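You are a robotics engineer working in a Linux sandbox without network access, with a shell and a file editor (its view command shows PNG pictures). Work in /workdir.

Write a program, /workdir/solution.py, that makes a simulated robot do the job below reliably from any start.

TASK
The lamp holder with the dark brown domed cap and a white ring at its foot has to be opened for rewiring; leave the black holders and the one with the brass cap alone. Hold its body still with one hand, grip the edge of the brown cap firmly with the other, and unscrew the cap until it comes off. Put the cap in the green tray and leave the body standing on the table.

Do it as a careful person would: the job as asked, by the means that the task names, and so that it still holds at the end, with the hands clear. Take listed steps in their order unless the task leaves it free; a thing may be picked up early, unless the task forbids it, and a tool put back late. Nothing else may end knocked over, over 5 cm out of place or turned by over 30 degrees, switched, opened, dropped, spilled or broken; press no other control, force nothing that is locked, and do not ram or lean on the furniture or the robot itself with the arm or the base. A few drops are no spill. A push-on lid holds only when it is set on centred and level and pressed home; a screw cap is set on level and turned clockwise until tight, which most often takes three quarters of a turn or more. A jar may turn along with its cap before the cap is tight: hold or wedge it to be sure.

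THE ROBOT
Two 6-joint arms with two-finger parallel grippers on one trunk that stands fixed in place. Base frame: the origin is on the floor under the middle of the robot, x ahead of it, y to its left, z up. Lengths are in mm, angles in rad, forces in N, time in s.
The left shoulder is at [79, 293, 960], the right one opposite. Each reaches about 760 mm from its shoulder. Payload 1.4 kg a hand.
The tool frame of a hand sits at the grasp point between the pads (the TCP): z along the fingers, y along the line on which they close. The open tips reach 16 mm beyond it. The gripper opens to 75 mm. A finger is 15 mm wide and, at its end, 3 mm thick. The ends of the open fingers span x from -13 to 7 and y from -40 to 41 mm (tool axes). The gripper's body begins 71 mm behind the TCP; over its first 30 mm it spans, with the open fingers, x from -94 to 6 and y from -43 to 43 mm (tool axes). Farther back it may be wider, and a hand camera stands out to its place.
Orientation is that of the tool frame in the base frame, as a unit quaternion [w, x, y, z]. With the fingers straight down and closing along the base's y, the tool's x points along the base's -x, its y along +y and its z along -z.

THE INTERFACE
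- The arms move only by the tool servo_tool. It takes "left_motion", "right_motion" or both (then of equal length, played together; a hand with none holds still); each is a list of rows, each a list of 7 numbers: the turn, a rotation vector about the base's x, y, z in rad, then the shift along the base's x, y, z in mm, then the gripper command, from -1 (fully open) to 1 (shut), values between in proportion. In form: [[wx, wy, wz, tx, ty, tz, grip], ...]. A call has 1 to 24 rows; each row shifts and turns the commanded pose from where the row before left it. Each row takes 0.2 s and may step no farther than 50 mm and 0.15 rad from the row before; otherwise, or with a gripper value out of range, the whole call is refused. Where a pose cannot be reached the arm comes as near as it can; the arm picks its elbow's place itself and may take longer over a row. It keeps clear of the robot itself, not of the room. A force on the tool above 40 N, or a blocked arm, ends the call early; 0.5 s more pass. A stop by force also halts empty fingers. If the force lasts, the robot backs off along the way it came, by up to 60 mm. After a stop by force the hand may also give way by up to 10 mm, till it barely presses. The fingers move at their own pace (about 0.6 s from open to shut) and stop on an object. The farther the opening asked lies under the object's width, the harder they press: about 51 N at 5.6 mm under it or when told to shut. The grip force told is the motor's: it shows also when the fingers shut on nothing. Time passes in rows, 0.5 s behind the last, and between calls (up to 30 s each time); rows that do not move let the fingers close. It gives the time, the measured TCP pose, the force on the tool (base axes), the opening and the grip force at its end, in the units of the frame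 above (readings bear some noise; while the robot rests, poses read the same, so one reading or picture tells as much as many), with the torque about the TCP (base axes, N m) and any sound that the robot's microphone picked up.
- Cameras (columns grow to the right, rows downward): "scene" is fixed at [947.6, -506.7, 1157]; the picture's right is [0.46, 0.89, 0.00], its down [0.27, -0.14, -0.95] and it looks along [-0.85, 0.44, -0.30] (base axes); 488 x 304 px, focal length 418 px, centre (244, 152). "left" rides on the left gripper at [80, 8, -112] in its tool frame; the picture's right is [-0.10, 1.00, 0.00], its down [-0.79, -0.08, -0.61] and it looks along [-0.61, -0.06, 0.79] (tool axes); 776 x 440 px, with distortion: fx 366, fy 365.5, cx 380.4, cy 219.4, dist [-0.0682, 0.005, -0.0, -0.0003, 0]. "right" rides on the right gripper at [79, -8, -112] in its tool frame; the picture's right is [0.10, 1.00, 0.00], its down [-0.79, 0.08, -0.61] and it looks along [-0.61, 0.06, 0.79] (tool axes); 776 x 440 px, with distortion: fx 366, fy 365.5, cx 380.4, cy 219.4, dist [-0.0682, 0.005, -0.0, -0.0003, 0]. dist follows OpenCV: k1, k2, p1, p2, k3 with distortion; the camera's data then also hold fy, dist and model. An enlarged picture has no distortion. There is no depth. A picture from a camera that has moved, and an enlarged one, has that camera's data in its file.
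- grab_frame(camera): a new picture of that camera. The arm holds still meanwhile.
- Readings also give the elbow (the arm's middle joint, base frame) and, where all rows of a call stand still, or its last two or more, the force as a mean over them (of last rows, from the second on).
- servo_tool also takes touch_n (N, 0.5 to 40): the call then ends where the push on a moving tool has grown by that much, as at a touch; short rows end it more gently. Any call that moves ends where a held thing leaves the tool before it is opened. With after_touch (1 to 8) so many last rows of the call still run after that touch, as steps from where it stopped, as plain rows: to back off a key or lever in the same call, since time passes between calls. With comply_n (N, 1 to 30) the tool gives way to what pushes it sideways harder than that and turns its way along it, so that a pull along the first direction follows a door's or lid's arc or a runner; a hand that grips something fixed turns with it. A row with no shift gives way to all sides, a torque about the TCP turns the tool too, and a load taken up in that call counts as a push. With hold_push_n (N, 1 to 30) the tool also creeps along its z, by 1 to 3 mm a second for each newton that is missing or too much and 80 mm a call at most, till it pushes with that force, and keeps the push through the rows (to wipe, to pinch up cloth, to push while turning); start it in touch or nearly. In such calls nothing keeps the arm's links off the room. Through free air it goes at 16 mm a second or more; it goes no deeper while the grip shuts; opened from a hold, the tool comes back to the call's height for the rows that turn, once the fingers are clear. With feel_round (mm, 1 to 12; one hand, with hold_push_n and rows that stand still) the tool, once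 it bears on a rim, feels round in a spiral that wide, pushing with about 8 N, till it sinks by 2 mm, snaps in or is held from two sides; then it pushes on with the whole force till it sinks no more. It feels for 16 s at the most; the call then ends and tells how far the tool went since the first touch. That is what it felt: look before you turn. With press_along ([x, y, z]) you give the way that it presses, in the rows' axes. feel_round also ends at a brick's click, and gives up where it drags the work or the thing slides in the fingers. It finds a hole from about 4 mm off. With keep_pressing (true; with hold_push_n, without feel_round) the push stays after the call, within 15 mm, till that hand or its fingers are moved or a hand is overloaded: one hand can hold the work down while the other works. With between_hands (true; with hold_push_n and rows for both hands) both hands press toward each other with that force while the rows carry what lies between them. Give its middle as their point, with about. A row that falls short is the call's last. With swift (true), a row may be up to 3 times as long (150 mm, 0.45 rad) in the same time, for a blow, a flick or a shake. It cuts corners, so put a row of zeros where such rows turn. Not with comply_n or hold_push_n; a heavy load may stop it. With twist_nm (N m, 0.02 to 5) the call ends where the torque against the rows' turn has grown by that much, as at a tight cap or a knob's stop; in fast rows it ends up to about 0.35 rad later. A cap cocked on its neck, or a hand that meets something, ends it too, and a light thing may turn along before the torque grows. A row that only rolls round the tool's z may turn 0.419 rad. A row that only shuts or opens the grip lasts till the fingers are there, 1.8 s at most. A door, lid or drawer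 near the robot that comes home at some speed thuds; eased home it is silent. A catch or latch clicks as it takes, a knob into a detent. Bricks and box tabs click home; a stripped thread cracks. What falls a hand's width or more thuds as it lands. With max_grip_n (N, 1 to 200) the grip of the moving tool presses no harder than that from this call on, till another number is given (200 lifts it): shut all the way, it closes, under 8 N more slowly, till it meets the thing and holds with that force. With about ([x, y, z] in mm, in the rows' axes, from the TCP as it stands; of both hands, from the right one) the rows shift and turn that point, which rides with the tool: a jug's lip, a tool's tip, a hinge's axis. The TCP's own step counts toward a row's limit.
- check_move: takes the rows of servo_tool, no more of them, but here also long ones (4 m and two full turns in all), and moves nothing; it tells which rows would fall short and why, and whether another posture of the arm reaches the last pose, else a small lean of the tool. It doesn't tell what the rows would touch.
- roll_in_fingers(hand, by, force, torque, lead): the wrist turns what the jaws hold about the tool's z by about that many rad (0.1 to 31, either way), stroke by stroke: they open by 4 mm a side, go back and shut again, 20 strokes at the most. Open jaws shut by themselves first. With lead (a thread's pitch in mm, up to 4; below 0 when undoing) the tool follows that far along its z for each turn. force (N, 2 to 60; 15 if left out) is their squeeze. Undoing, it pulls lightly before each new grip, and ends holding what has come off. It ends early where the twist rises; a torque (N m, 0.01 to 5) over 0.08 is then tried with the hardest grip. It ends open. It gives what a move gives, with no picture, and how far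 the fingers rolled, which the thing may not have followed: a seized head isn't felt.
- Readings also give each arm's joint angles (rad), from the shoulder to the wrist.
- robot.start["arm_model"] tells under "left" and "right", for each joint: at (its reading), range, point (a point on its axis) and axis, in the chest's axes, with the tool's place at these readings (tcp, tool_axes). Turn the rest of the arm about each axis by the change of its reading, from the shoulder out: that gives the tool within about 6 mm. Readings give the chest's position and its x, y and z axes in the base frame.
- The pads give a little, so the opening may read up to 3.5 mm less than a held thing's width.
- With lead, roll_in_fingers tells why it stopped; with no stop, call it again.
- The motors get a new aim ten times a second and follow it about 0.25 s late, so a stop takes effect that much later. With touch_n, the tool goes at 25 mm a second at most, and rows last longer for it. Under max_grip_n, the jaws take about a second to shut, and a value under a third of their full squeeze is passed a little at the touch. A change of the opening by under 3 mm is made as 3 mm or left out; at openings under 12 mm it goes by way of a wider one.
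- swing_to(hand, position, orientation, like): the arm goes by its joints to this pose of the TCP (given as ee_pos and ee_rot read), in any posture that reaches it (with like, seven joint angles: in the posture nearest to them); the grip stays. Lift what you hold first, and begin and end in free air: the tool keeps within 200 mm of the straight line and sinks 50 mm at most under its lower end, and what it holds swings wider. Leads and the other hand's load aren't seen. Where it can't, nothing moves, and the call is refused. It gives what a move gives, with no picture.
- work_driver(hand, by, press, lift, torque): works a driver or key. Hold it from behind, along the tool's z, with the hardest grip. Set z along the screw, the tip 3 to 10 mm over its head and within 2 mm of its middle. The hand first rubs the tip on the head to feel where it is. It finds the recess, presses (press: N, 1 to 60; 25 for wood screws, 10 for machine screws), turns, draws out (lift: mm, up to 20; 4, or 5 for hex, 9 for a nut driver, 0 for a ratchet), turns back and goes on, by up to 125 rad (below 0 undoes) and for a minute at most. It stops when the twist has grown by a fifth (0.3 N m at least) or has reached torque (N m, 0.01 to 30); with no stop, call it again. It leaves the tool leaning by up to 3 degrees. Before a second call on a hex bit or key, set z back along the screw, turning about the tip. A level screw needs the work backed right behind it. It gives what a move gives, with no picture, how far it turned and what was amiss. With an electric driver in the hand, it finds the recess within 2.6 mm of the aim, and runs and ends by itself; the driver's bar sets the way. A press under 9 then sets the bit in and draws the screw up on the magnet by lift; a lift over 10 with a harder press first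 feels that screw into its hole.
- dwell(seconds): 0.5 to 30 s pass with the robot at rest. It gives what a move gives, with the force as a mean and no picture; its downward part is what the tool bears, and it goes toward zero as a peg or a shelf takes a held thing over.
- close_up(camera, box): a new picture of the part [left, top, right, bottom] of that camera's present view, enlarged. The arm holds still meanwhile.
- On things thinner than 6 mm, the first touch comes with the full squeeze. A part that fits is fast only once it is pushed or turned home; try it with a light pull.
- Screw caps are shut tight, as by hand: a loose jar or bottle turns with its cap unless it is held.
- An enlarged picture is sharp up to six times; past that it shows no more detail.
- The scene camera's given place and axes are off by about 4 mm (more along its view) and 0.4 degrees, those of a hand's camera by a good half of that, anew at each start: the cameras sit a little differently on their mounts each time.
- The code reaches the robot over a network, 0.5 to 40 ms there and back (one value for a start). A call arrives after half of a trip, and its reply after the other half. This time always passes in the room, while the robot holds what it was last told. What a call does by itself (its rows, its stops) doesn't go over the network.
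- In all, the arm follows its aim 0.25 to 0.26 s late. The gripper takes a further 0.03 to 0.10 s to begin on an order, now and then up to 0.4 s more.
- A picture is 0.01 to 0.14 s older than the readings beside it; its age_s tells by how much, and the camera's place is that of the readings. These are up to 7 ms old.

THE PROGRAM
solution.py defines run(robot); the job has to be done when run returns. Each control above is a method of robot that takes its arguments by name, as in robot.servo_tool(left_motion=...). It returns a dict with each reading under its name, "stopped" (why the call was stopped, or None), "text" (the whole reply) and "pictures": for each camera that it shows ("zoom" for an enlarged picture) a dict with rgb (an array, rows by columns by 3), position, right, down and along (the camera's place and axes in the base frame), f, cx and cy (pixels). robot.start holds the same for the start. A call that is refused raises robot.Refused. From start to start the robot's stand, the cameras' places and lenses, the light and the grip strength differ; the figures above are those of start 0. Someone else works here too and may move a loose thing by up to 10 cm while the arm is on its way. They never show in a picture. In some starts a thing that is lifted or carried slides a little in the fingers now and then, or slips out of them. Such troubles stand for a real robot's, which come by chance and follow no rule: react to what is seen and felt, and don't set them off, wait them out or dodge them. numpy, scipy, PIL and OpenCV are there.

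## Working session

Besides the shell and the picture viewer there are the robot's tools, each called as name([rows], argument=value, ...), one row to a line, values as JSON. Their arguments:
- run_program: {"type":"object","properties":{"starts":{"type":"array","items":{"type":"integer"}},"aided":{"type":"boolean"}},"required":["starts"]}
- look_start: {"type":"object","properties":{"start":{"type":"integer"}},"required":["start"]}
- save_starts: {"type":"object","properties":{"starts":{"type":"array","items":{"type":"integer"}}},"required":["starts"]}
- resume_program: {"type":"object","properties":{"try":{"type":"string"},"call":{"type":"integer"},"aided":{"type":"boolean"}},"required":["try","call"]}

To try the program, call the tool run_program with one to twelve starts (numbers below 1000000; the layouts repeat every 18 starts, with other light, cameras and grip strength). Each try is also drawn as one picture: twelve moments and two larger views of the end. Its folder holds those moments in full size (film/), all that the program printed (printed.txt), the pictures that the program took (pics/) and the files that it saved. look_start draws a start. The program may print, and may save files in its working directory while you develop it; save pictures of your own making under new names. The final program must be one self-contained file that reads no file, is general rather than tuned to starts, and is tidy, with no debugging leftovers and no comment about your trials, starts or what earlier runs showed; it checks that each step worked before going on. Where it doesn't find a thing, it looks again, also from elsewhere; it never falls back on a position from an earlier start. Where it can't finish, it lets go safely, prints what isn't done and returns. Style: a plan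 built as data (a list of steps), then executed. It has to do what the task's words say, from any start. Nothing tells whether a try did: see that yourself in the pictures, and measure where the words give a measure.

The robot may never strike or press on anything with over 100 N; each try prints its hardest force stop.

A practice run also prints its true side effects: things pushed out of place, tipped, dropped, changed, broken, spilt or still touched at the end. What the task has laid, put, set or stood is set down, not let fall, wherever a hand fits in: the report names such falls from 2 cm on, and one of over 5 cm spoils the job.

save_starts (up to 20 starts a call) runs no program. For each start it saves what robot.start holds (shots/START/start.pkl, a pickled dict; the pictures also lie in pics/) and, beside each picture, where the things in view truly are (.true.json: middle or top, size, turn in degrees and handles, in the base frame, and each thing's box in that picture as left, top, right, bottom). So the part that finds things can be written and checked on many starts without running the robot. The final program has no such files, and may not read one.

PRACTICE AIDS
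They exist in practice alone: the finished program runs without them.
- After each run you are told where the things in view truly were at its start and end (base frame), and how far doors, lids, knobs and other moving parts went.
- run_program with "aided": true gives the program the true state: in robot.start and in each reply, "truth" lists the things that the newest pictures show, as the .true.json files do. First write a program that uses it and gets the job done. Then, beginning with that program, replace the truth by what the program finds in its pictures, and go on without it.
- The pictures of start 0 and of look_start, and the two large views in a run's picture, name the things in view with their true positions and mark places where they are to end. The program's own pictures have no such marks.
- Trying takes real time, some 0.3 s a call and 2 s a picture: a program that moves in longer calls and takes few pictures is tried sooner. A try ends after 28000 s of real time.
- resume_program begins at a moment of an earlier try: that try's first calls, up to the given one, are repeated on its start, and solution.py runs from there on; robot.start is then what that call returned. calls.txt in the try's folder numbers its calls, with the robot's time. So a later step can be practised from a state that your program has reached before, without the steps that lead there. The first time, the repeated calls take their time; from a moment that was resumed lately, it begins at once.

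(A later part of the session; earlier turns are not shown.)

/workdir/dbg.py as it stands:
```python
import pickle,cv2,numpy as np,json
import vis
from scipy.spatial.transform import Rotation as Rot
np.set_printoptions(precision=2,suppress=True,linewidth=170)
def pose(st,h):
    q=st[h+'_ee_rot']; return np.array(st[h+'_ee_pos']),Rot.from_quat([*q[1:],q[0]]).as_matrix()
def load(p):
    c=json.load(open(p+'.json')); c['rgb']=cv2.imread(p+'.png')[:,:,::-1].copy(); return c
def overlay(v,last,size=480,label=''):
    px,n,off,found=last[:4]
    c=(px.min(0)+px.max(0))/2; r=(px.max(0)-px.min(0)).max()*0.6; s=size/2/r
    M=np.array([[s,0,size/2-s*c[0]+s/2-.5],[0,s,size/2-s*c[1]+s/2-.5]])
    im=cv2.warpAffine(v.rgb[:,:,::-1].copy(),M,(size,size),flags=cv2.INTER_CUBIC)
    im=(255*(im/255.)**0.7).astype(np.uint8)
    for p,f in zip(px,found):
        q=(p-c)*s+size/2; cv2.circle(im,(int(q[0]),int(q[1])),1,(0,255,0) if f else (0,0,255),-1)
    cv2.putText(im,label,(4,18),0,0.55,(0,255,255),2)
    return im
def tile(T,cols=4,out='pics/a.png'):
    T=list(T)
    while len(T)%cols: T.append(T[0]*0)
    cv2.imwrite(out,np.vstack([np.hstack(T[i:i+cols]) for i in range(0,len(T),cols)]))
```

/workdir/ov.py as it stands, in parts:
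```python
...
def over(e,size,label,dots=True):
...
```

```bash
cd /workdir && cat src/d_job.py src/z_debug.py
```

```text
# Where the fingertips go to rest, and to look over the table.
PARKS = {"left": (260, 260, 975), "right": (260, -260, 975)}
LOOKOUTS = {"left": [(230, 170), (360, 170), (330, 40), (330, 340)],
            "right": [(230, -170), (360, -170), (360, -20), (300, -90), (360, -340), (450, -170)]}
# A table is about so high, give or take so much.
TABLE_LEVEL = (750, 80)
# Places and azimuths of the holding hand at which both arms have room in their joints and keep off the trunk.
BENCH = [(x, y, azimuth) for x in range(340, 401, 10) for y in range(-220, -129, 10) for azimuth in (-85, -70)]

# Grips as lean, height of the fingertips and their reach past the thing's axis.
CARRY_GRIP = (-35, 14, 5)
BODY_GRIP = (38, 11, 4)
CAP_GRIP = (-61, 35.3, 1.5)
LOOSE_CAP_GRIP = (-30, 1, -2)
# The cap hand's azimuth against the holding hand's at the ends of a stroke.
STROKE = (-18, 12)
TRAY_LEAN = -38
GENTLE, FIRM, FULL = 25, 35, 200

# What is known of the cap.
ON, HELD, LOOSE, IN_TRAY = "on the holder", "in the hand", "let go", "seen in the tray"


def footprint(spot, azimuth):
    """Points of the table above which the two hands are low while they work at a spot."""
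    holding = [along * heading(azimuth) + side * min(55, 35 + along / 3) * heading(azimuth + 90)
               for along in (-20, 15, 50, 85, 115) for side in (-1, 0, 1)]
    turning = [-radius * heading(azimuth + swing) for radius in (60, 110, 155, 195) for swing in (-22, -3, 16)]
    return spot + np.array(holding + turning)


class Job:
    """What is known of the work so far, and the steps that do it.

    The right hand knows the holder, its home and the table; the left one knows the tray, and the holder as "across".
    """

    def __init__(self, robot):
        readings = dict(robot.start)
        self.left, self.right = Hand(robot, "left", readings), Hand(robot, "right", readings)
        self.cap, self.lift = ON, 0.0
        self.holder = self.home = self.tray = self.table = self.azimuth = self.across = None

    def park(self, hand):
        hand.move(posture(0, -10, PARKS[hand.name]))

    def lookouts(self, hand):
        """Takes a hand from one lookout to the next."""
        for x, y in LOOKOUTS[hand.name]:
            with suppress(Trouble):
                hand.move(posture(0, -10, (x, y, PARKS[hand.name][2])))
            yield hand.look()

    def clear(self, hand):
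        """Sets down whatever a hand holds and takes it away from the work."""
        if hand.tip[2] < PARKS[hand.name][2] - 100:
            with suppress(Trouble):
                if hand.holding:
                    hand.touch_down(60)
            with suppress(Trouble):
                hand.draw_back()
            hand.move(raised(hand.pose, 40), 12)
        self.park(hand)

    def clear_hands(self):
        self.clear(self.left)
        self.clear(self.right)

    def let_go(self):
        """Leaves the work safely after a setback; where things are has to be found anew."""
        for hand in (self.left, self.right):
            with suppress(Trouble):
                self.clear(hand)
        self.holder = None
        self.cap = LOOSE if self.cap == HELD else self.cap

    def check_cameras(self):
        for hand in (self.left, self.right):
            self.park(hand)
            hand.set_opening(45)
        for hand in (self.left, self.right):
            for shift in (0, -40, 60, 120):
                hand.move(posture(0, -10, PARKS[hand.name] + shift * heading(45 * np.sign(hand.base[1]))))
                if hand.calibrate():
                    break
            else:
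                raise Trouble(f"the {hand.name} fingertips do not show clearly")
            hand.set_opening(75)

    def tray_pose(self, height):
        """The cap hand over the middle of the tray."""
        azimuth = np.clip(self.left.azimuth_to(self.tray[:3, 3]), -80, -50)
        return posture(azimuth, TRAY_LEAN, self.tray[:3, 3] + height * UP)

    def off_tray(self, points):
        """How far points are outside the tray's walls; below zero within them."""
        return (np.abs(place(np.linalg.inv(self.tray), points)) - TRAY / 2)[..., :2].max(-1)

    def find_tray(self):
        hand = self.left
        hand.set_opening(75)
        for view in self.lookouts(hand):
            with suppress(Trouble):
                self.tray = fit_tray(view, *TABLE_LEVEL)
                hand.move(backed(self.tray_pose(50), 70))
                self.tray = fit_tray(hand.look(), self.tray[2, 3], 25)
                self.park(hand)
                return
        raise Trouble("the green tray is nowhere to be seen")

    def find_holder(self):
        """Looks for the holder; once work on its cap has begun, also for its bare body."""
        hand = self.right
        hand.set_opening(75)
        feet = np.array([floor_grid((520, -100, self.tray[2, 3] + rise), 440, 5.0) for rise in (-40, -15, 10)])
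        for lift in [self.lift] + [None] * (self.cap == ON and self.across is not None):
            views, holder = [], None
            for view in self.lookouts(hand):
                views.append(view)
                holder = hand.seek(view, feet, lift) if holder is None else holder
                if holder is not None and len(views) > 1:
                    self.holder, self.table = holder, TableMap(views, holder[:3, 3])
                    if lift is None and self.cap == ON:
                        self.cap, self.lift = LOOSE, None
                        self.park(hand)
                    return
        raise Trouble("the brown holder is nowhere to be seen")

    def carry_grip(self, foot):
        return grasp(self.right.azimuth_to(foot), *CARRY_GRIP)

    def carry(self, goal):
        """Takes the holder up with the right hand and stands it with its foot at a goal."""
        hand, grip = self.right, self.carry_grip(self.holder[:3, 3])
        hand.set_opening(55)
        start = hand.approach(self.holder, grip, -grip[:3, 2], ((95, 30), (55, 10), (14, 5)), self.lift)
        hand.settle(start @ grip, 6)
        hand.take(GENTLE, "the holder")
        self.home = start[:3, 3] if self.home is None else self.home
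        height = 14 if self.table.clearances(np.linspace(start[:3, 3], goal, 30)).min() > 30 else 40
        goal = frame((*goal[:2], start[2, 3]), start[:3, :3])
        in_hand = np.linalg.inv(hand.pose) @ start
        hand.move(raised(hand.pose, height), 6)
        hand.check_hold("the holder")
        hand.move(raised(goal @ self.carry_grip(goal[:3, 3]), height), 12)
        hand.check_hold("the holder")
        held, _ = hand.locate(hand.pose @ in_hand, 8, 8, self.lift)
        in_hand = np.linalg.inv(hand.pose) @ held
        hand.move(raised(goal, 7) @ np.linalg.inv(in_hand), 5, free=False)
        if not hand.touch_down(25):
            raise Trouble("the holder meets no table")
        hand.set_opening(55)
        self.holder, _ = hand.locate(hand.pose @ in_hand, 10, 4, self.lift)
        hand.draw_back()

    def bring_holder(self):
        foot = self.holder[:3, 3]

        def merit(place_on_bench):
            spot = np.array([*place_on_bench[:2], foot[2]])
            room = np.minimum(self.table.clearances(footprint(spot, place_on_bench[2])), 36)
            return room.min() + room.mean() - 0.04 * np.linalg.norm(spot - foot)

        x, y, self.azimuth = best = max(BENCH, key=merit)
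        DEBUG('note', f'bench {best} merit {merit(best)}')
        if np.hypot(x - foot[0], y - foot[1]) > 20:
            self.carry(np.array([x, y, foot[2]]))

    def cap_grip(self, swing):
        """A grip at the cap's edge; as the cap rises, the fingertips come to lie lower on it."""
        return raised(grasp(self.azimuth + swing, *CAP_GRIP), 0.35 * self.lift)

    def hold_body(self):
        left, right = self.left, self.right
        grip, facing = grasp(self.azimuth, *BODY_GRIP), self.cap_grip(np.mean(STROKE))
        right.set_opening(55)
        holder = right.approach(self.holder, grip, UP, ((105, 30),), self.lift)
        left.move(posture(self.azimuth, -44, holder[:3, 3] - 115 * heading(self.azimuth) + 100 * UP))
        left.set_opening(55)
        feet = np.array([floor_grid(holder[:3, 3] + rise * UP, 70, 4.0) for rise in (-25, 0, 25, 50)])
        across = left.seek(left.look(), feet, self.lift)
        if across is None:
            raise Trouble("the left camera does not find the holder")
        self.across = left.approach(across, facing, -facing[:3, 2], ((90, 20), (55, 10)), self.lift)
        holder = right.approach(holder, grip, UP, ((60, 10), (25, 5), (8, 3)), self.lift)
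        right.settle(raised(holder @ grip, 8))
        right.touch_down(25)
        holder, _ = right.locate(holder, 3, 3, self.lift)
        tip = place(np.linalg.inv(holder), right.tip)
        DEBUG('note', f'tip in holder {tip}')
        if not 4 < tip[2] < 16:
            raise Trouble("the holding fingers do not get down to the foot")
        right.take(FULL, "the body")
        self.holder, _ = right.locate(holder, 6, 3, self.lift)
        right.follow([raised(right.pose, -4)])

    def comes_off(self):
        """Pulls lightly at the cap and tells whether it parts from the body."""
        left, right = self.left, self.right
        start, gap = left.pose, left.tip[2] - right.tip[2]
        for pull, least in ((12, 5), (18, 9)):
            left.move(raised(start, pull), 4, free=False)
            DEBUG('note', f'pull {pull}: left {left.tip[2] - place(start, TIP)[2]:.1f} gain {left.tip[2] - right.tip[2] - gap:.1f} openings {left.opening} {right.opening}')
            if left.tip[2] - right.tip[2] - gap < least:
                left.move(start, 4, free=False)
                return False
        left.check_hold("the cap")
        right.check_hold("the body")
        return True

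    def line_up(self, holder):
        """Swings the open fingers to the start of a stroke till they are at the cap's edge; returns the holder's frame."""
        hand = self.left
        for _ in range(6):
            hand.move(holder @ self.cap_grip(STROKE[0]), 10)
            holder, self.lift = hand.locate(holder, 3, 2, self.lift, 0.7)
            miss = hand.tip - place(holder @ self.cap_grip(STROKE[0]), TIP)
            DEBUG('note', f'stroke miss {miss} tip in holder {place(np.linalg.inv(holder), hand.tip)}')
            if abs(miss[2]) < 1.9 and np.linalg.norm(miss) < 3.2:
                return holder
            hand.move(holder @ self.cap_grip(np.mean(STROKE)), 10)
        raise Trouble("the fingers do not get to the cap's edge")

    def unscrew_cap(self):
        left, right = self.left, self.right
        first, last, facing = (self.cap_grip(swing) for swing in (*STROKE, np.mean(STROKE)))
        self.across = left.approach(self.across, facing, -facing[:3, 2], ((28, 8),), self.lift)
        at_last = left.approach(self.across, last, -last[:3, 2], ((12, 6), (2, 3)), self.lift)
        left.set_opening(48)
        at_first = left.approach(self.across, first, UP, ((4, 8),), self.lift)
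        left.move(at_last @ last, 10)
        for stroke in range(60):
            at_first = self.line_up(at_first)
            left.take(FULL if self.lift < 0.8 else FIRM, "the cap")
            left.move(at_last @ self.cap_grip(STROKE[1]), 8, free=False)
            right.check_hold("the body")
            if (stroke > 8 or self.lift > 1.5) and self.comes_off():
                break
            left.set_opening(48)
            at_last, self.lift = left.locate(at_last, 3, 2, self.lift, 0.7)
        else:
            raise Trouble("the cap does not come off")
        self.cap, self.lift = HELD, None
        DEBUG('state', self)
        left.move(frame(-22 * heading(self.azimuth) - UP) @ left.pose, 6)
        left.move(posture(self.azimuth, TRAY_LEAN, place(self.across, 53 * UP - 80 * heading(self.azimuth))), 8)

    def find_cap(self):
        """The place of the loose cap, sought from the tray back to the body."""
        hand = self.left
        hand.set_opening(75)
        body = np.append(self.across[:2, 3], self.tray[2, 3])
        for share, swing in ((0, 0), (0.5, 0), (1, 0), (0.7, -25), (0.7, 25), (0.2, -25), (0.2, 25)):
            aim = (1 - share) * self.tray[:3, 3] + share * body
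            with suppress(Trouble):
                hand.move(backed(posture(hand.azimuth_to(aim) + swing, LOOSE_CAP_GRIP[0], aim), 140))
            view = hand.look()
            with suppress(Trouble):
                self.tray = fit_tray(view, self.tray[2, 3], 6) if share == 0 else self.tray
            for spot in dark_spots(view, floor_grid(aim, 130, 4.0), CAP[-1, 1], 3):
                with suppress(Trouble):
                    return hand.locate_cap(spot, 18)
        raise Trouble("the cap is nowhere to be seen")

    def fetch_cap(self):
        hand, cap = self.left, self.find_cap()
        if self.off_tray(cap) < 0:
            self.cap = IN_TRAY
            return

        def room(azimuth):
            fingers = np.array([cap + along * heading(azimuth) + side * heading(azimuth + 90)
                                for along in (-18, 0, 18) for side in (-36, -26, 26, 36)])
            off_body = np.linalg.norm((fingers - self.across[:3, 3])[:, :2], axis=1) - BODY[0, 0]
            return min(off_body.min(), self.off_tray(fingers).min(), 15)

        azimuth = max(hand.azimuth_to(cap) + np.array([0, -15, 15, -30, 30, -45, 45]), key=room)
        DEBUG('note', f'fetch azimuth {azimuth:.0f} room {room(azimuth):.0f}')
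        grip = grasp(azimuth, *LOOSE_CAP_GRIP)
        hand.set_opening(58)
        for distance, spread in ((100, 18), (50, 12)):
            hand.settle(backed(frame(cap) @ grip, distance), 15, 4)
            cap = hand.locate_cap(cap, spread)
        hand.settle(backed(frame(cap) @ grip, 16))
        if not hand.touch_down(30) or hand.tip[2] > cap[2] + 15:
            raise Trouble("the fingers do not get down beside the cap")
        cap = hand.locate_cap(np.append(cap[:2], hand.tip[2]), 12)
        hand.move(raised(frame(cap) @ grip, 3), 4, free=False)
        hand.touch_down(8)
        hand.take(FIRM, "the cap")
        self.cap = HELD
        hand.move(raised(hand.pose, 46), 6)

    def reach_tray(self):
        """Takes the cap over the middle of the tray, wherever that stands by now."""
        hand, misses = self.left, 0
        for _ in range(6):
            way = self.tray_pose(50)
            hand.move(frame(65 * misses * unit(way[:3, 2] * (-1, -1, 0))) @ way, 15)
            hand.check_hold("the cap")
            try:
                self.tray, misses = fit_tray(hand.look(), self.tray[2, 3], 6), 0
            except Trouble:
                misses += 1
            if misses > 2:
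                break
            if not misses and tip_gap(hand.pose, self.tray_pose(50)) < 14:
                return True
        return False

    def lay_cap(self):
        hand, start = self.left, self.left.pose
        hand.check_hold("the cap")
        if not self.reach_tray():
            hand.move(start, 15)
            raise Trouble("the green tray is not where it was seen")
        hand.move(self.tray_pose(19), 6, free=False)
        if not hand.touch_down(25):
            raise Trouble("the cap does not meet the tray's floor")
        DEBUG('note', f'cap down, tip in tray {hand.tip - self.tray[:3, 3]}')
        self.cap = LOOSE
        hand.draw_back()

    def release_body(self):
        if self.right.holding:
            self.right.set_opening(55)
            self.right.move(raised(self.right.pose, 100), 12)

    def check_cap(self):
        if self.off_tray(self.find_cap()) > 0:
            raise Trouble("the cap lies outside the tray")
        self.cap = IN_TRAY

    def return_body(self):
        self.park(self.left)
        if self.holder is None:
            self.find_holder()
        if self.home is not None and np.linalg.norm(self.holder[:2, 3] - self.home[:2]) > 25:
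            self.carry(self.home)


Step = namedtuple("Step", "name action when")

# Each step is taken while the cap is in one of the states named for it. After a setback the plan begins anew.
PLAN = [
    Step("check the hand cameras", Job.check_cameras, {ON}),
    Step("find the green tray", Job.find_tray, {ON, LOOSE}),
    Step("find the brown holder", Job.find_holder, {ON}),
    Step("stand the holder where both hands fit", Job.bring_holder, {ON}),
    Step("hold the body", Job.hold_body, {ON}),
    Step("unscrew the cap", Job.unscrew_cap, {ON}),
    Step("pick up the loose cap", Job.fetch_cap, {LOOSE}),
    Step("lay the cap in the green tray", Job.lay_cap, {HELD}),
    Step("let go of the body", Job.release_body, {LOOSE}),
    Step("see the cap lie in the tray", Job.check_cap, {LOOSE}),
    Step("stand the body back in its place", Job.return_body, {IN_TRAY}),
    Step("take the hands away", Job.clear_hands, {IN_TRAY}),
]
ATTEMPTS = 8


def execute(job, plan):
    """Goes through a plan once; returns the steps that are left after a setback."""
    for index, step in enumerate(plan):
        if job.cap in step.when:
            DEBUG('note', f'==== {step.name}')
            DEBUG('state', job)
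            try:
                step.action(job)
            except Trouble as trouble:
                print(f"Could not {step.name}: {trouble}")
                DEBUG('note', f'TROUBLE {trouble}')
                DEBUG('state', job)
                job.let_go()
                return plan[index:]
    return []


def run(robot):
    job = Job(robot)
    for _ in range(ATTEMPTS):
        undone = execute(job, PLAN)
        if not undone:
            print("The cap lies in the green tray and the body stands on the table.")
            return
    print("Not done:", "; ".join(step.name for step in undone))

import pickle as _pickle
np.set_printoptions(precision=1, suppress=True, linewidth=200)
_LOG, _TXT, _STATES = [], open('trace.txt', 'w'), {}


def DEBUG(kind, *a):
    if kind == 'fit':
        if _LOG: _LOG[-1].setdefault('fits', []).append(a)
    elif kind == 'note':
        _TXT.write(f'[{len(_LOG) - 1}] {a[0]}\n')
        if _LOG: _LOG[-1].setdefault('notes', []).append(a[0])
    elif kind == 'capfit':
        if _LOG: _LOG[-1]['capfit'] = (a, _LOG[-1]['fits'][-1])
    elif kind == 'state':
        j = a[0]
        _STATES[_Spy.n] = _pickle.dumps(({k: (v.__dict__ if k == 'table' and v else v) for k, v in j.__dict__.items() if k not in ('left', 'right')},
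                            [{k: getattr(h, k) for k in ('aim', 'grip', 'lead', 'lens_shift')} for h in (j.left, j.right)]))
    elif kind == 'data':
        if _LOG: _LOG[-1].setdefault('data', []).append(a)
    elif kind == 'move':
        h, t = a; r = h.readings
        _TXT.write(f"   #{_Spy.n} {h.name[0]} t{r['time']:.0f} tip {place(h.pose, TIP)} err {place(h.pose, TIP) - place(t, TIP)} {angle_gap(h.pose, t):.1f}deg F {r[h.name + '_ft_force']} M {r[h.name + '_moment']} op {h.opening}\n")
    _TXT.flush()


class _Spy:
    n = 0

    def __init__(self, robot):
        self.robot, self.start, self.st = robot, dict(robot.start), dict(robot.start)
        self.Refused = robot.Refused

    def __getattr__(self, name):
        def call(**k):
            r = getattr(self.robot, name)(**k); _Spy.n += 1
            self.st.update(r)
            for cam, pic in r.get('pictures', {}).items():
                pic = dict(pic)
                _LOG.append(dict(name=k.get('camera', '') + ('_zoom' if cam == 'zoom' else ''), pic=pic, call=_Spy.n, st={a: b for a, b in self.st.items() if a != 'pictures'}))
            ex = [l for l in r['text'].split('\n') if 'stops so far' not in l and not l.startswith(('time', 'left_', 'right_', 'chest')) and 'allow a turn' not in l]
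            if ex and name not in ('close_up', 'grab_frame'): _TXT.write(f'   #{_Spy.n} !! {ex}\n')
            return r
        return call


_run = run


def run(robot):
    try:
        _run(_Spy(robot))
    finally:
        _TXT.flush()
        for e in _LOG:
            if 'fits' in e: e['fits'] = e['fits'][-1:]
        _pickle.dump(_LOG, open('log.pkl', 'wb'))
        _pickle.dump((_STATES, robot.start), open('states.pkl', 'wb'))
```

```bash
cd /workdir && cat lib.py t22.py ov.py show.py; ls; ls runs 2>/dev/null | tail -30; ls -d */ | head -50
```

```text
exec(open('/workdir/src/a_base.py').read()+open('/workdir/src/b_vis.py').read()+open('/workdir/src/b2_find.py').read()+open('/workdir/src/c_arm.py').read())
import pickle
np.set_printoptions(precision=2,suppress=True,linewidth=170)
LAST={}
def DEBUG(kind,*a): LAST[kind]=a
def tool(st,h):
    w,x,y,z=st[h+'_ee_rot']; return frame(st[h+'_ee_pos'],Rotation.from_quat((x,y,z,w)).as_matrix())
from lib import *
import lib,time
from ov import over
from dbg import tile
L=pickle.load(open('runs/015_start4/log.pkl','rb'))
P=[(L[0],(320,90)),(L[1],(320,-50)),(L[2],(320,-150))]
for s in (2,3,6):
    M=pickle.load(open(f'runs/013_start{s}/log.pkl','rb'))
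    P.append(([e for e in M if e['name']=='left'][-1],(400,100)))
T=[]
for e,c in P:
    v=View(e['pic']); feet=floor_grid(np.array([*c,765.]),200,4.0)
    for sp in dark_spots(v,feet,24,6):
        t=time.time(); sc=lib.LAST['spot'][1]
        f,sh=fit_cap(v,sp,12)
        print(c,sp,'dark %.2f'%darkness(v,sp,24),'->',f,'%.2f'%sh,'%.1fs'%(time.time()-t))
v=View(L[3]['pic'])
def DEBUG(k,*a):
    LAST[k]=a
    if k=='capfit':
        print(a); T.append(over(dict(pic=L[3]['pic'],fits=[LAST['fit']]),280,str(a[:2])))
lib.DEBUG=DEBUG; lib.LAST=LAST
fit_cap(v,np.array([335,-165,768.]),15)
tile(T,7)
"""ov.py RUN [size] idx...: fits drawn on the pictures"""
import pickle,cv2,numpy as np,sys
from dbg import tile
def over(e,size,label,dots=True):
    rgb=e['pic']['rgb']; H,W=rgb.shape[:2]
    if 'fits' in e:
        px,n,off,found=e['fits'][-1][:4]
        c=(px.min(0)+px.max(0))/2; r=max((px.max(0)-px.min(0)).max()*0.75,40)
    else: px=[];found=[]; c=np.array([W/2,H/2]); r=H*0.6
    s=size/2/r
    M=np.array([[s,0,size/2-s*c[0]+s/2-.5],[0,s,size/2-s*c[1]+s/2-.5]])
    im=cv2.warpAffine(rgb[:,:,::-1].copy(),M,(size,size),flags=cv2.INTER_CUBIC)
    im=(255*(im/255.)**0.65).astype(np.uint8)
    if dots:
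      for p,f in zip(px,found):
        q=(p-c)*s+size/2; cv2.circle(im,(int(q[0]),int(q[1])),1,(0,255,0) if f else (0,0,255),-1)
    cv2.putText(im,label,(4,18),0,0.55,(0,255,255),2)
    return im
if __name__=='__main__':
    L=pickle.load(open(sys.argv[1]+'/log.pkl','rb')); size=int(sys.argv[2])
    idx=list(map(int,sys.argv[3:])) or range(len(L))
    tile([over(L[i],size,f"{i} {L[i]['name']}") for i in idx],min(len(idx),2000//size))
import pickle,cv2,numpy as np,sys
def sheet(ims,cols=3,w=660,out='pics/a.png',gam=0.75):
    T=[]
    for k,im in ims:
        h=int(w*440/776); s=min(w/im.shape[1],h/im.shape[0])
        t=np.zeros((h,w,3),np.uint8); r=cv2.resize(im[:,:,::-1],None,fx=s,fy=s,interpolation=cv2.INTER_AREA if s<1 else cv2.INTER_CUBIC)[:h,:w]
        t[:r.shape[0],:r.shape[1]]=255*(r/255.)**gam
        cv2.putText(t,str(k),(4,18),0,0.6,(0,255,255),2); T.append(t)
    while len(T)%cols: T.append(T[0]*0)
    cv2.imwrite(out,np.vstack([np.hstack(T[i:i+cols]) for i in range(0,len(T),cols)]))
if __name__=='__main__':
    L=pickle.load(open(sys.argv[1]+'/log.pkl','rb'))
    idx=list(map(int,sys.argv[2:])) or range(len(L))
    sheet([(f"{i} {L[i]['name']}",L[i]['pic']['rgb']) for i in idx])
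__pycache__
build.sh
dbg.py
devlib.py
dump.py
exp1.py
exp2.py
fing.pkl
geo.py
kin.py
lib.py
mont.py
ov.py
pics
runs
shots
show.py
solution.py
src
start0
t1.py
t10.py
t11.py
t12.py
t13.py
t14.py
t15.py
t16.py
t17.py
t18.py
t19.py
t2.py
t20.py
t21.py
t22.py
t23.py
t24.py
t3.py
t4.py
t5.py
t6.py
t7.py
t8.py
t9.py
vis.py
007_start2
007_start5
007_start9
008_start1
009_start1
010_start1
011_start1
012_start1
013_start0
013_start2
013_start3
013_start4
013_start5
013_start6
014_start4
015_start4
016_start4
017_start0
017_start10
017_start11
017_start12
017_start13
017_start14
017_start16
017_start17
017_start4
017_start5
017_start7
017_start8
018_start17
__pycache__/
pics/
runs/
shots/
src/
start0/
```

```bash
cd /workdir && grep -h "sees cap" runs/017_start*/trace.txt; cat > t25.py <<'E'
from lib import *
import lib,glob,sys
from dbg import tile
from ov import over
T=[]
for r in sorted(glob.glob('runs/017_start*'))+['runs/016_start4']:
    L=pickle.load(open(r+'/log.pkl','rb'))
    for i,e in enumerate(L):
        if any('sees cap' in n for n in e.get('notes',[])):
            f=e.get('capfit')
            T.append(over(dict(pic=e['pic'],**({'fits':[f[1]]} if f else {})),330,f'{r[5:]}:{i}',dots=False))
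tile(T[:18],6)
E
python t25.py; cat dbg.py
```

```text
[63] left sees cap [401.3 118.8 760.8] moved [ 8.5 -3.7  0. ] share 0.64
[65] left sees cap [338.5  68.1 761.3] moved [ 8.4 -8.1  0. ] share 0.70
[63] left sees cap [431.5  68.  759.6] moved [ 9.1 -6.5  0. ] share 0.83
[63] left sees cap [337.1  69.4 756.4] moved [ 7.6 -7.1  0. ] share 0.64
[63] left sees cap [439.6  77.6 758.3] moved [10.  -4.6  0. ] share 0.65
[65] left sees cap [333.4  74.  752.9] moved [ 6.  -8.4  0. ] share 0.68
[125] left sees cap [442.5  76.1 761.1] moved [10.9 -8.   0. ] share 0.83
[65] left sees cap [351.9  62.6 764.5] moved [11.9 -9.9  0. ] share 0.70
[63] left sees cap [439.8  76.5 752.6] moved [ 9.2 -6.4  0. ] share 0.68
[63] left sees cap [329.1  54.8 762.5] moved [ 6.9 -5.4  0. ] share 0.65
[63] left sees cap [440.8  65.8 755.9] moved [10.  -8.3  0. ] share 0.65
import pickle,cv2,numpy as np,json
import vis
from scipy.spatial.transform import Rotation as Rot
np.set_printoptions(precision=2,suppress=True,linewidth=170)
def pose(st,h):
    q=st[h+'_ee_rot']; return np.array(st[h+'_ee_pos']),Rot.from_quat([*q[1:],q[0]]).as_matrix()
def load(p):
    c=json.load(open(p+'.json')); c['rgb']=cv2.imread(p+'.png')[:,:,::-1].copy(); return c
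def overlay(v,last,size=480,label=''):
    px,n,off,found=last[:4]
    c=(px.min(0)+px.max(0))/2; r=(px.max(0)-px.min(0)).max()*0.6; s=size/2/r
    M=np.array([[s,0,size/2-s*c[0]+s/2-.5],[0,s,size/2-s*c[1]+s/2-.5]])
    im=cv2.warpAffine(v.rgb[:,:,::-1].copy(),M,(size,size),flags=cv2.INTER_CUBIC)
    im=(255*(im/255.)**0.7).astype(np.uint8)
    for p,f in zip(px,found):
        q=(p-c)*s+size/2; cv2.circle(im,(int(q[0]),int(q[1])),1,(0,255,0) if f else (0,0,255),-1)
    cv2.putText(im,label,(4,18),0,0.55,(0,255,255),2)
    return im
def tile(T,cols=4,out='pics/a.png'):
    T=list(T)
    while len(T)%cols: T.append(T[0]*0)
    cv2.imwrite(out,np.vstack([np.hstack(T[i:i+cols]) for i in range(0,len(T),cols)]))
```

View /workdir/pics/a.png

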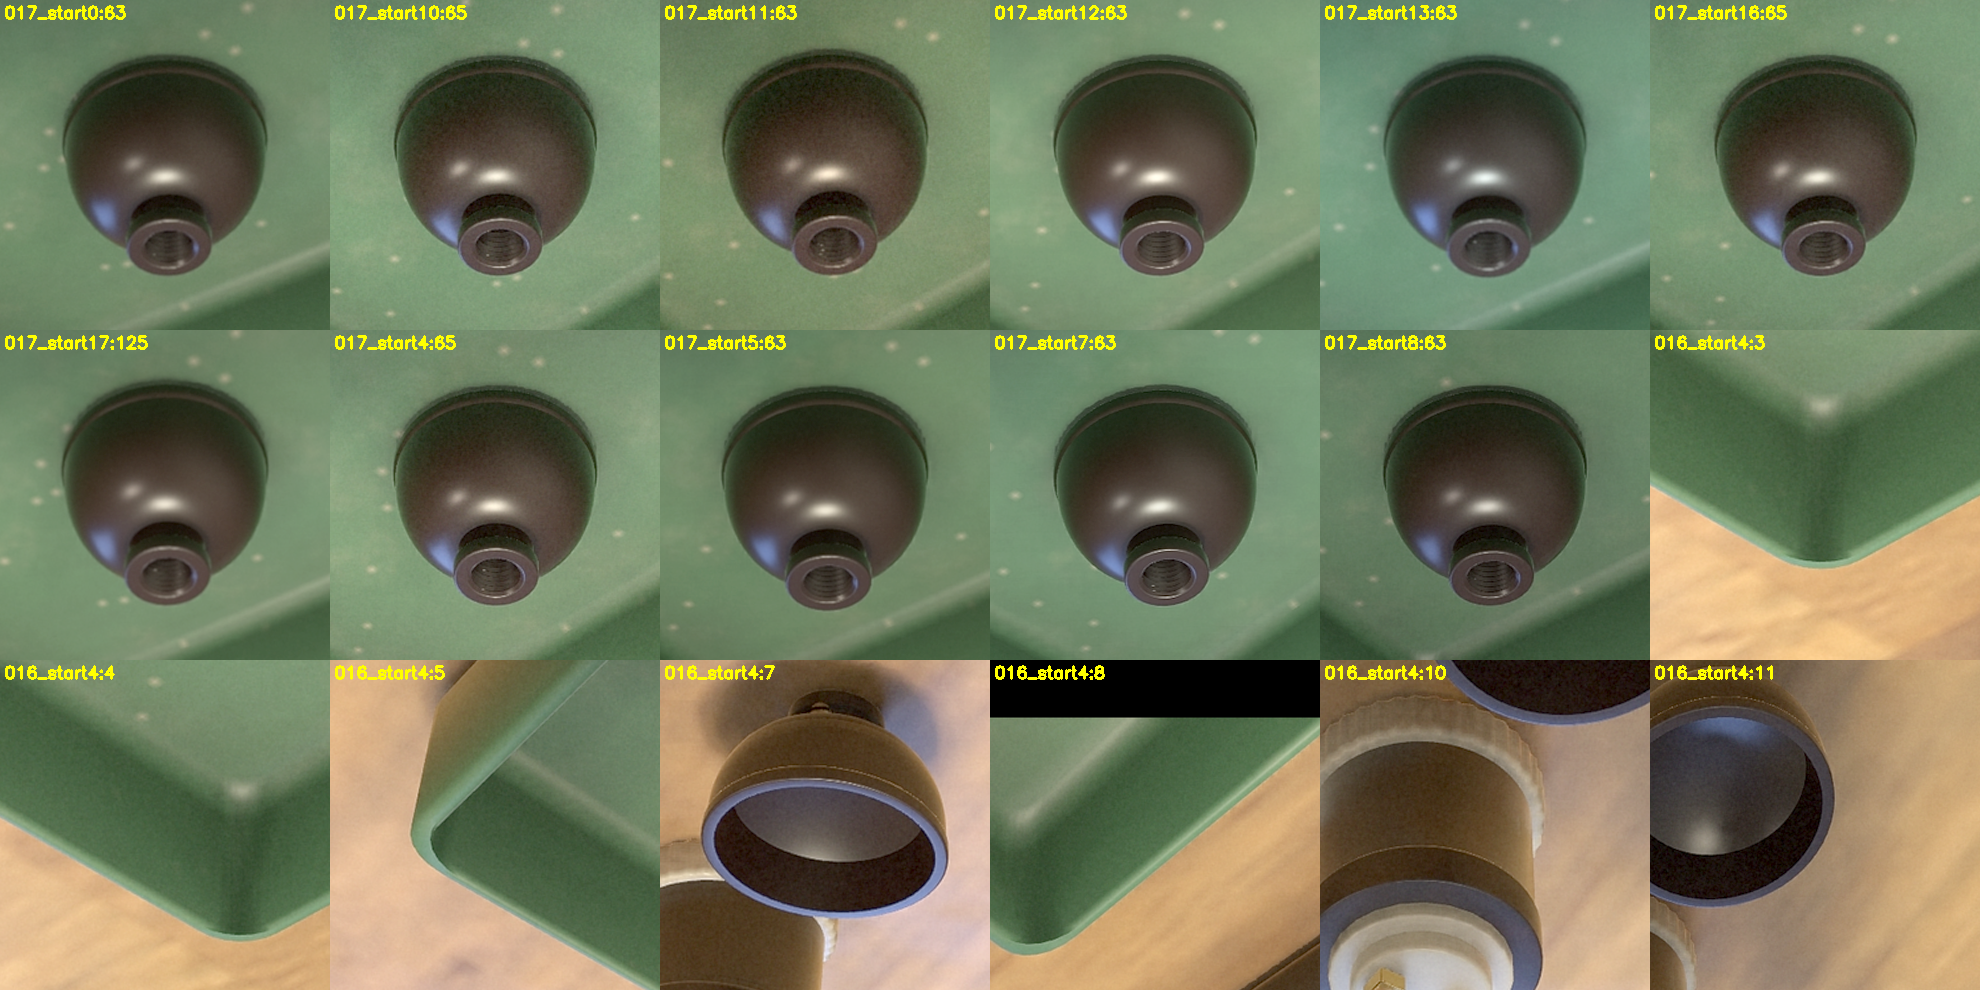

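```bash
cd /workdir && cat > t26.py <<'E'
from lib import *
import lib,glob,sys
from dbg import tile
from ov import over
T=[]
for r,i in [('017_start0',63),('017_start11',63),('017_start8',63)]:
    e=pickle.load(open('runs/'+r+'/log.pkl','rb'))[i]
    T.append(over(dict(pic=e['pic'],fits=[e['capfit'][1]]),660,r))
    print(e['capfit'][0], e['pic']['rgb'].shape)
tile(T,3)
E
python t26.py
```

```text
(0, 0, np.float64(0.6392405063291139), array([385.76, 127.86, 780.43]), np.float32(0.63823557)) (443, 776, 3)
(0, 0, np.float64(0.8291139240506329), array([423.63,  73.5 , 772.74]), np.float32(0.7043352)) (443, 776, 3)
(0, 0, np.float64(0.6538461538461539), array([429.34,  73.68, 772.6 ]), np.float32(0.61390805)) (443, 776, 3)
```

View /workdir/pics/a.png

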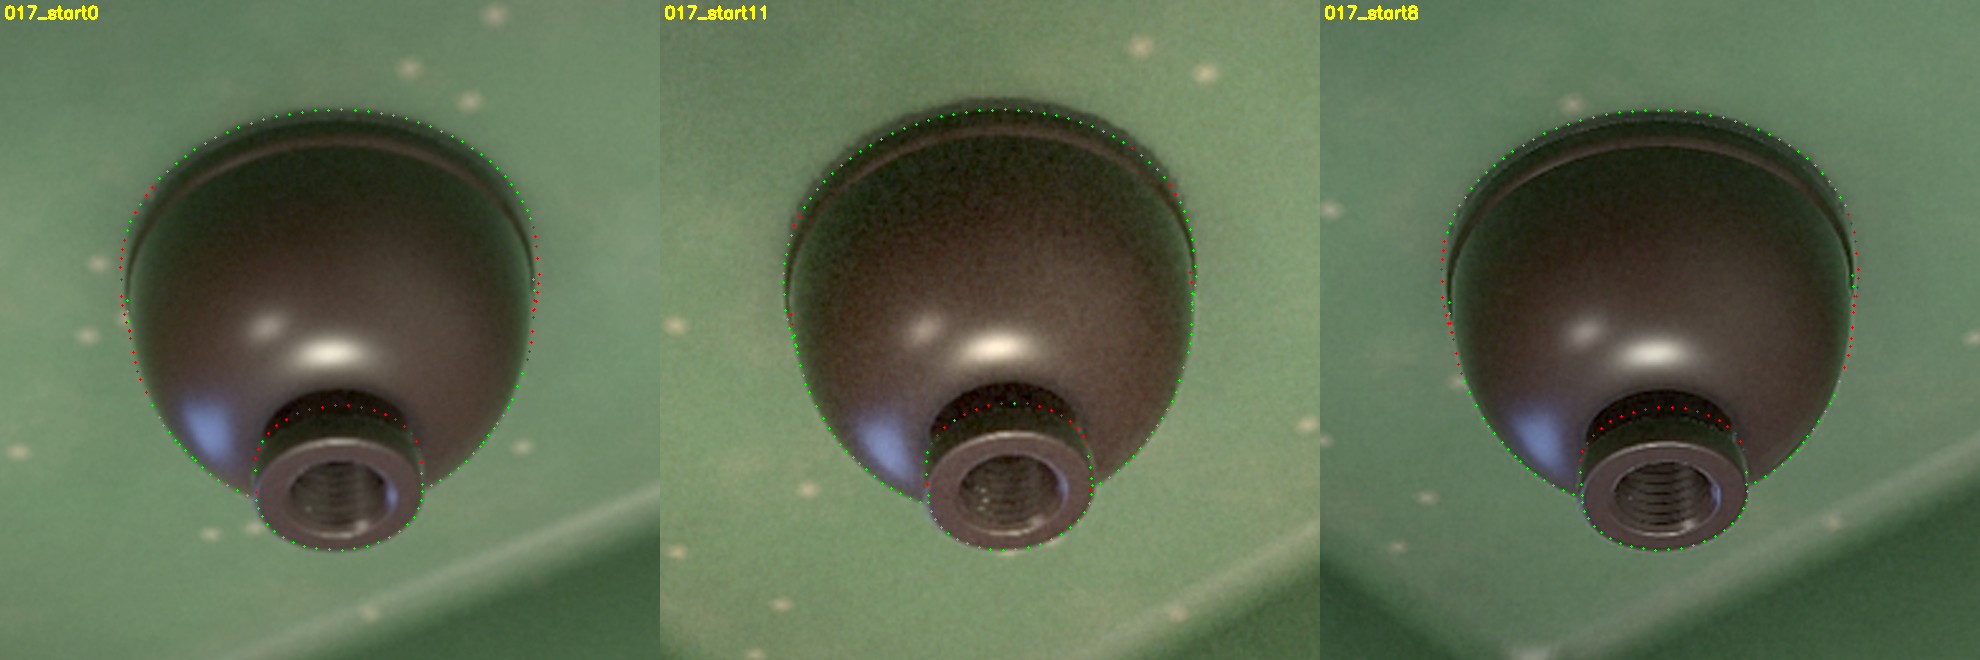

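```bash
cd /workdir && cat > t27.py <<'E'
from lib import *
import lib,glob,sys,re,time
from dbg import tile
from ov import over
T=[]
S=[]
for r in sorted(glob.glob('runs/017_start*'))[:4]+['runs/016_start4']:
    L=pickle.load(open(r+'/log.pkl','rb'))
    for i,e in enumerate(L):
        for n in e.get('notes',[]):
            if 'sees cap' in n:
                a=[np.array(x.split(),float) for x in re.findall(r'\[([^\]]*)\]',n)]
                S.append((r[5:]+':%d'%i,e['pic'],a[0]-a[1],n))
pickle.dump(S,open('caps.pkl','wb'))
for name,pic,g,n in S:
    T.append(over(dict(pic=pic),250,name)); print(name,n)
tile(T,8)
E
python t27.py
```

```text
017_start0:63 left sees cap [401.3 118.8 760.8] moved [ 8.5 -3.7  0. ] share 0.64
017_start10:65 left sees cap [338.5  68.1 761.3] moved [ 8.4 -8.1  0. ] share 0.70
017_start11:63 left sees cap [431.5  68.  759.6] moved [ 9.1 -6.5  0. ] share 0.83
017_start12:63 left sees cap [337.1  69.4 756.4] moved [ 7.6 -7.1  0. ] share 0.64
016_start4:3 left sees cap [375.   -0.7 762.6] moved [-22.   2.   0.] share 0.23
016_start4:4 left sees cap [373.2  -0.5 762.6] moved [12.2  2.2  0. ] share 0.28
016_start4:5 left sees cap [298.7   6.9 762.6] moved [-2.3  9.6  0. ] share 0.40
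016_start4:7 left sees cap [ 330.9 -175.9  760.5] moved [2.8 1.  0. ] share 0.58
016_start4:8 left sees cap [396.4  21.7 760.5] moved [-7.8 22.6  0. ] share 0.45
016_start4:10 left sees cap [ 335.  -230.6  762.6] moved [-2.   7.1  0. ] share 0.46
016_start4:11 left sees cap [ 327.9 -167.1  762.6] moved [-17.1  22.6   0. ] share 0.48
016_start4:12 left sees cap [ 445.1 -250.3  762.6] moved [-11.9  23.4   0. ] share 0.26
016_start4:14 left sees cap [ 325.8 -167.   761.4] moved [-7.5 32.7  0. ] share 0.68
016_start4:15 left sees cap [ 321.3 -165.   761.4] moved [-4.5  1.9  0. ] share 0.81
016_start4:16 left sees cap [ 318.3 -165.7  761.4] moved [-3.  -0.7  0. ] share 0.83
016_start4:17 left sees cap [ 319.1 -148.4  771.2] moved [ 0.7 17.3  0. ] share 0.88
016_start4:20 left sees cap [354.8  66.6 763.4] moved [-11.9   9.6   0. ] share 0.43
016_start4:21 left sees cap [381.7  -0.2 763.4] moved [-25.    6.8   0. ] share 0.25
016_start4:22 left sees cap [379.9   1.4 763.4] moved [13.1  4.3  0. ] share 0.28
016_start4:24 left sees cap [400.2  25.7 761.5] moved [-8.  22.3  0. ] share 0.37
016_start4:25 left sees cap [461.9 -11.  761.5] moved [-6.3  1.7  0. ] share 0.24
016_start4:27 left sees cap [ 327.5 -214.3  763.4] moved [-9.5 23.4  0. ] share 0.47
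016_start4:28 left sees cap [ 456.6 -287.7  763.4] moved [ 3.6 -2.   0. ] share 0.26
016_start4:29 left sees cap [ 439.3 -361.3  763.4] moved [ -5.7 -23.6   0. ] share 0.44
016_start4:31 left sees cap [ 330.2 -222.9  762.3] moved [ 2.5 -3.4  0. ] share 0.50
016_start4:33 left sees cap [ 340.3 -233.6  762.3] moved [-3.5  5.9  0. ] share 0.46
016_start4:34 left sees cap [463.5 -12.  762.3] moved [-0.3 -0.5  0. ] share 0.27
016_start4:36 left sees cap [394.3  21.2 760.3] moved [ 7.3 27.7  0. ] share 0.40
016_start4:37 left sees cap [300.2   9.9 760.3] moved [ 5.2 20.3  0. ] share 0.29
016_start4:38 left sees cap [360.   57.5 760.3] moved [-7.  27.9  0. ] share 0.71
```

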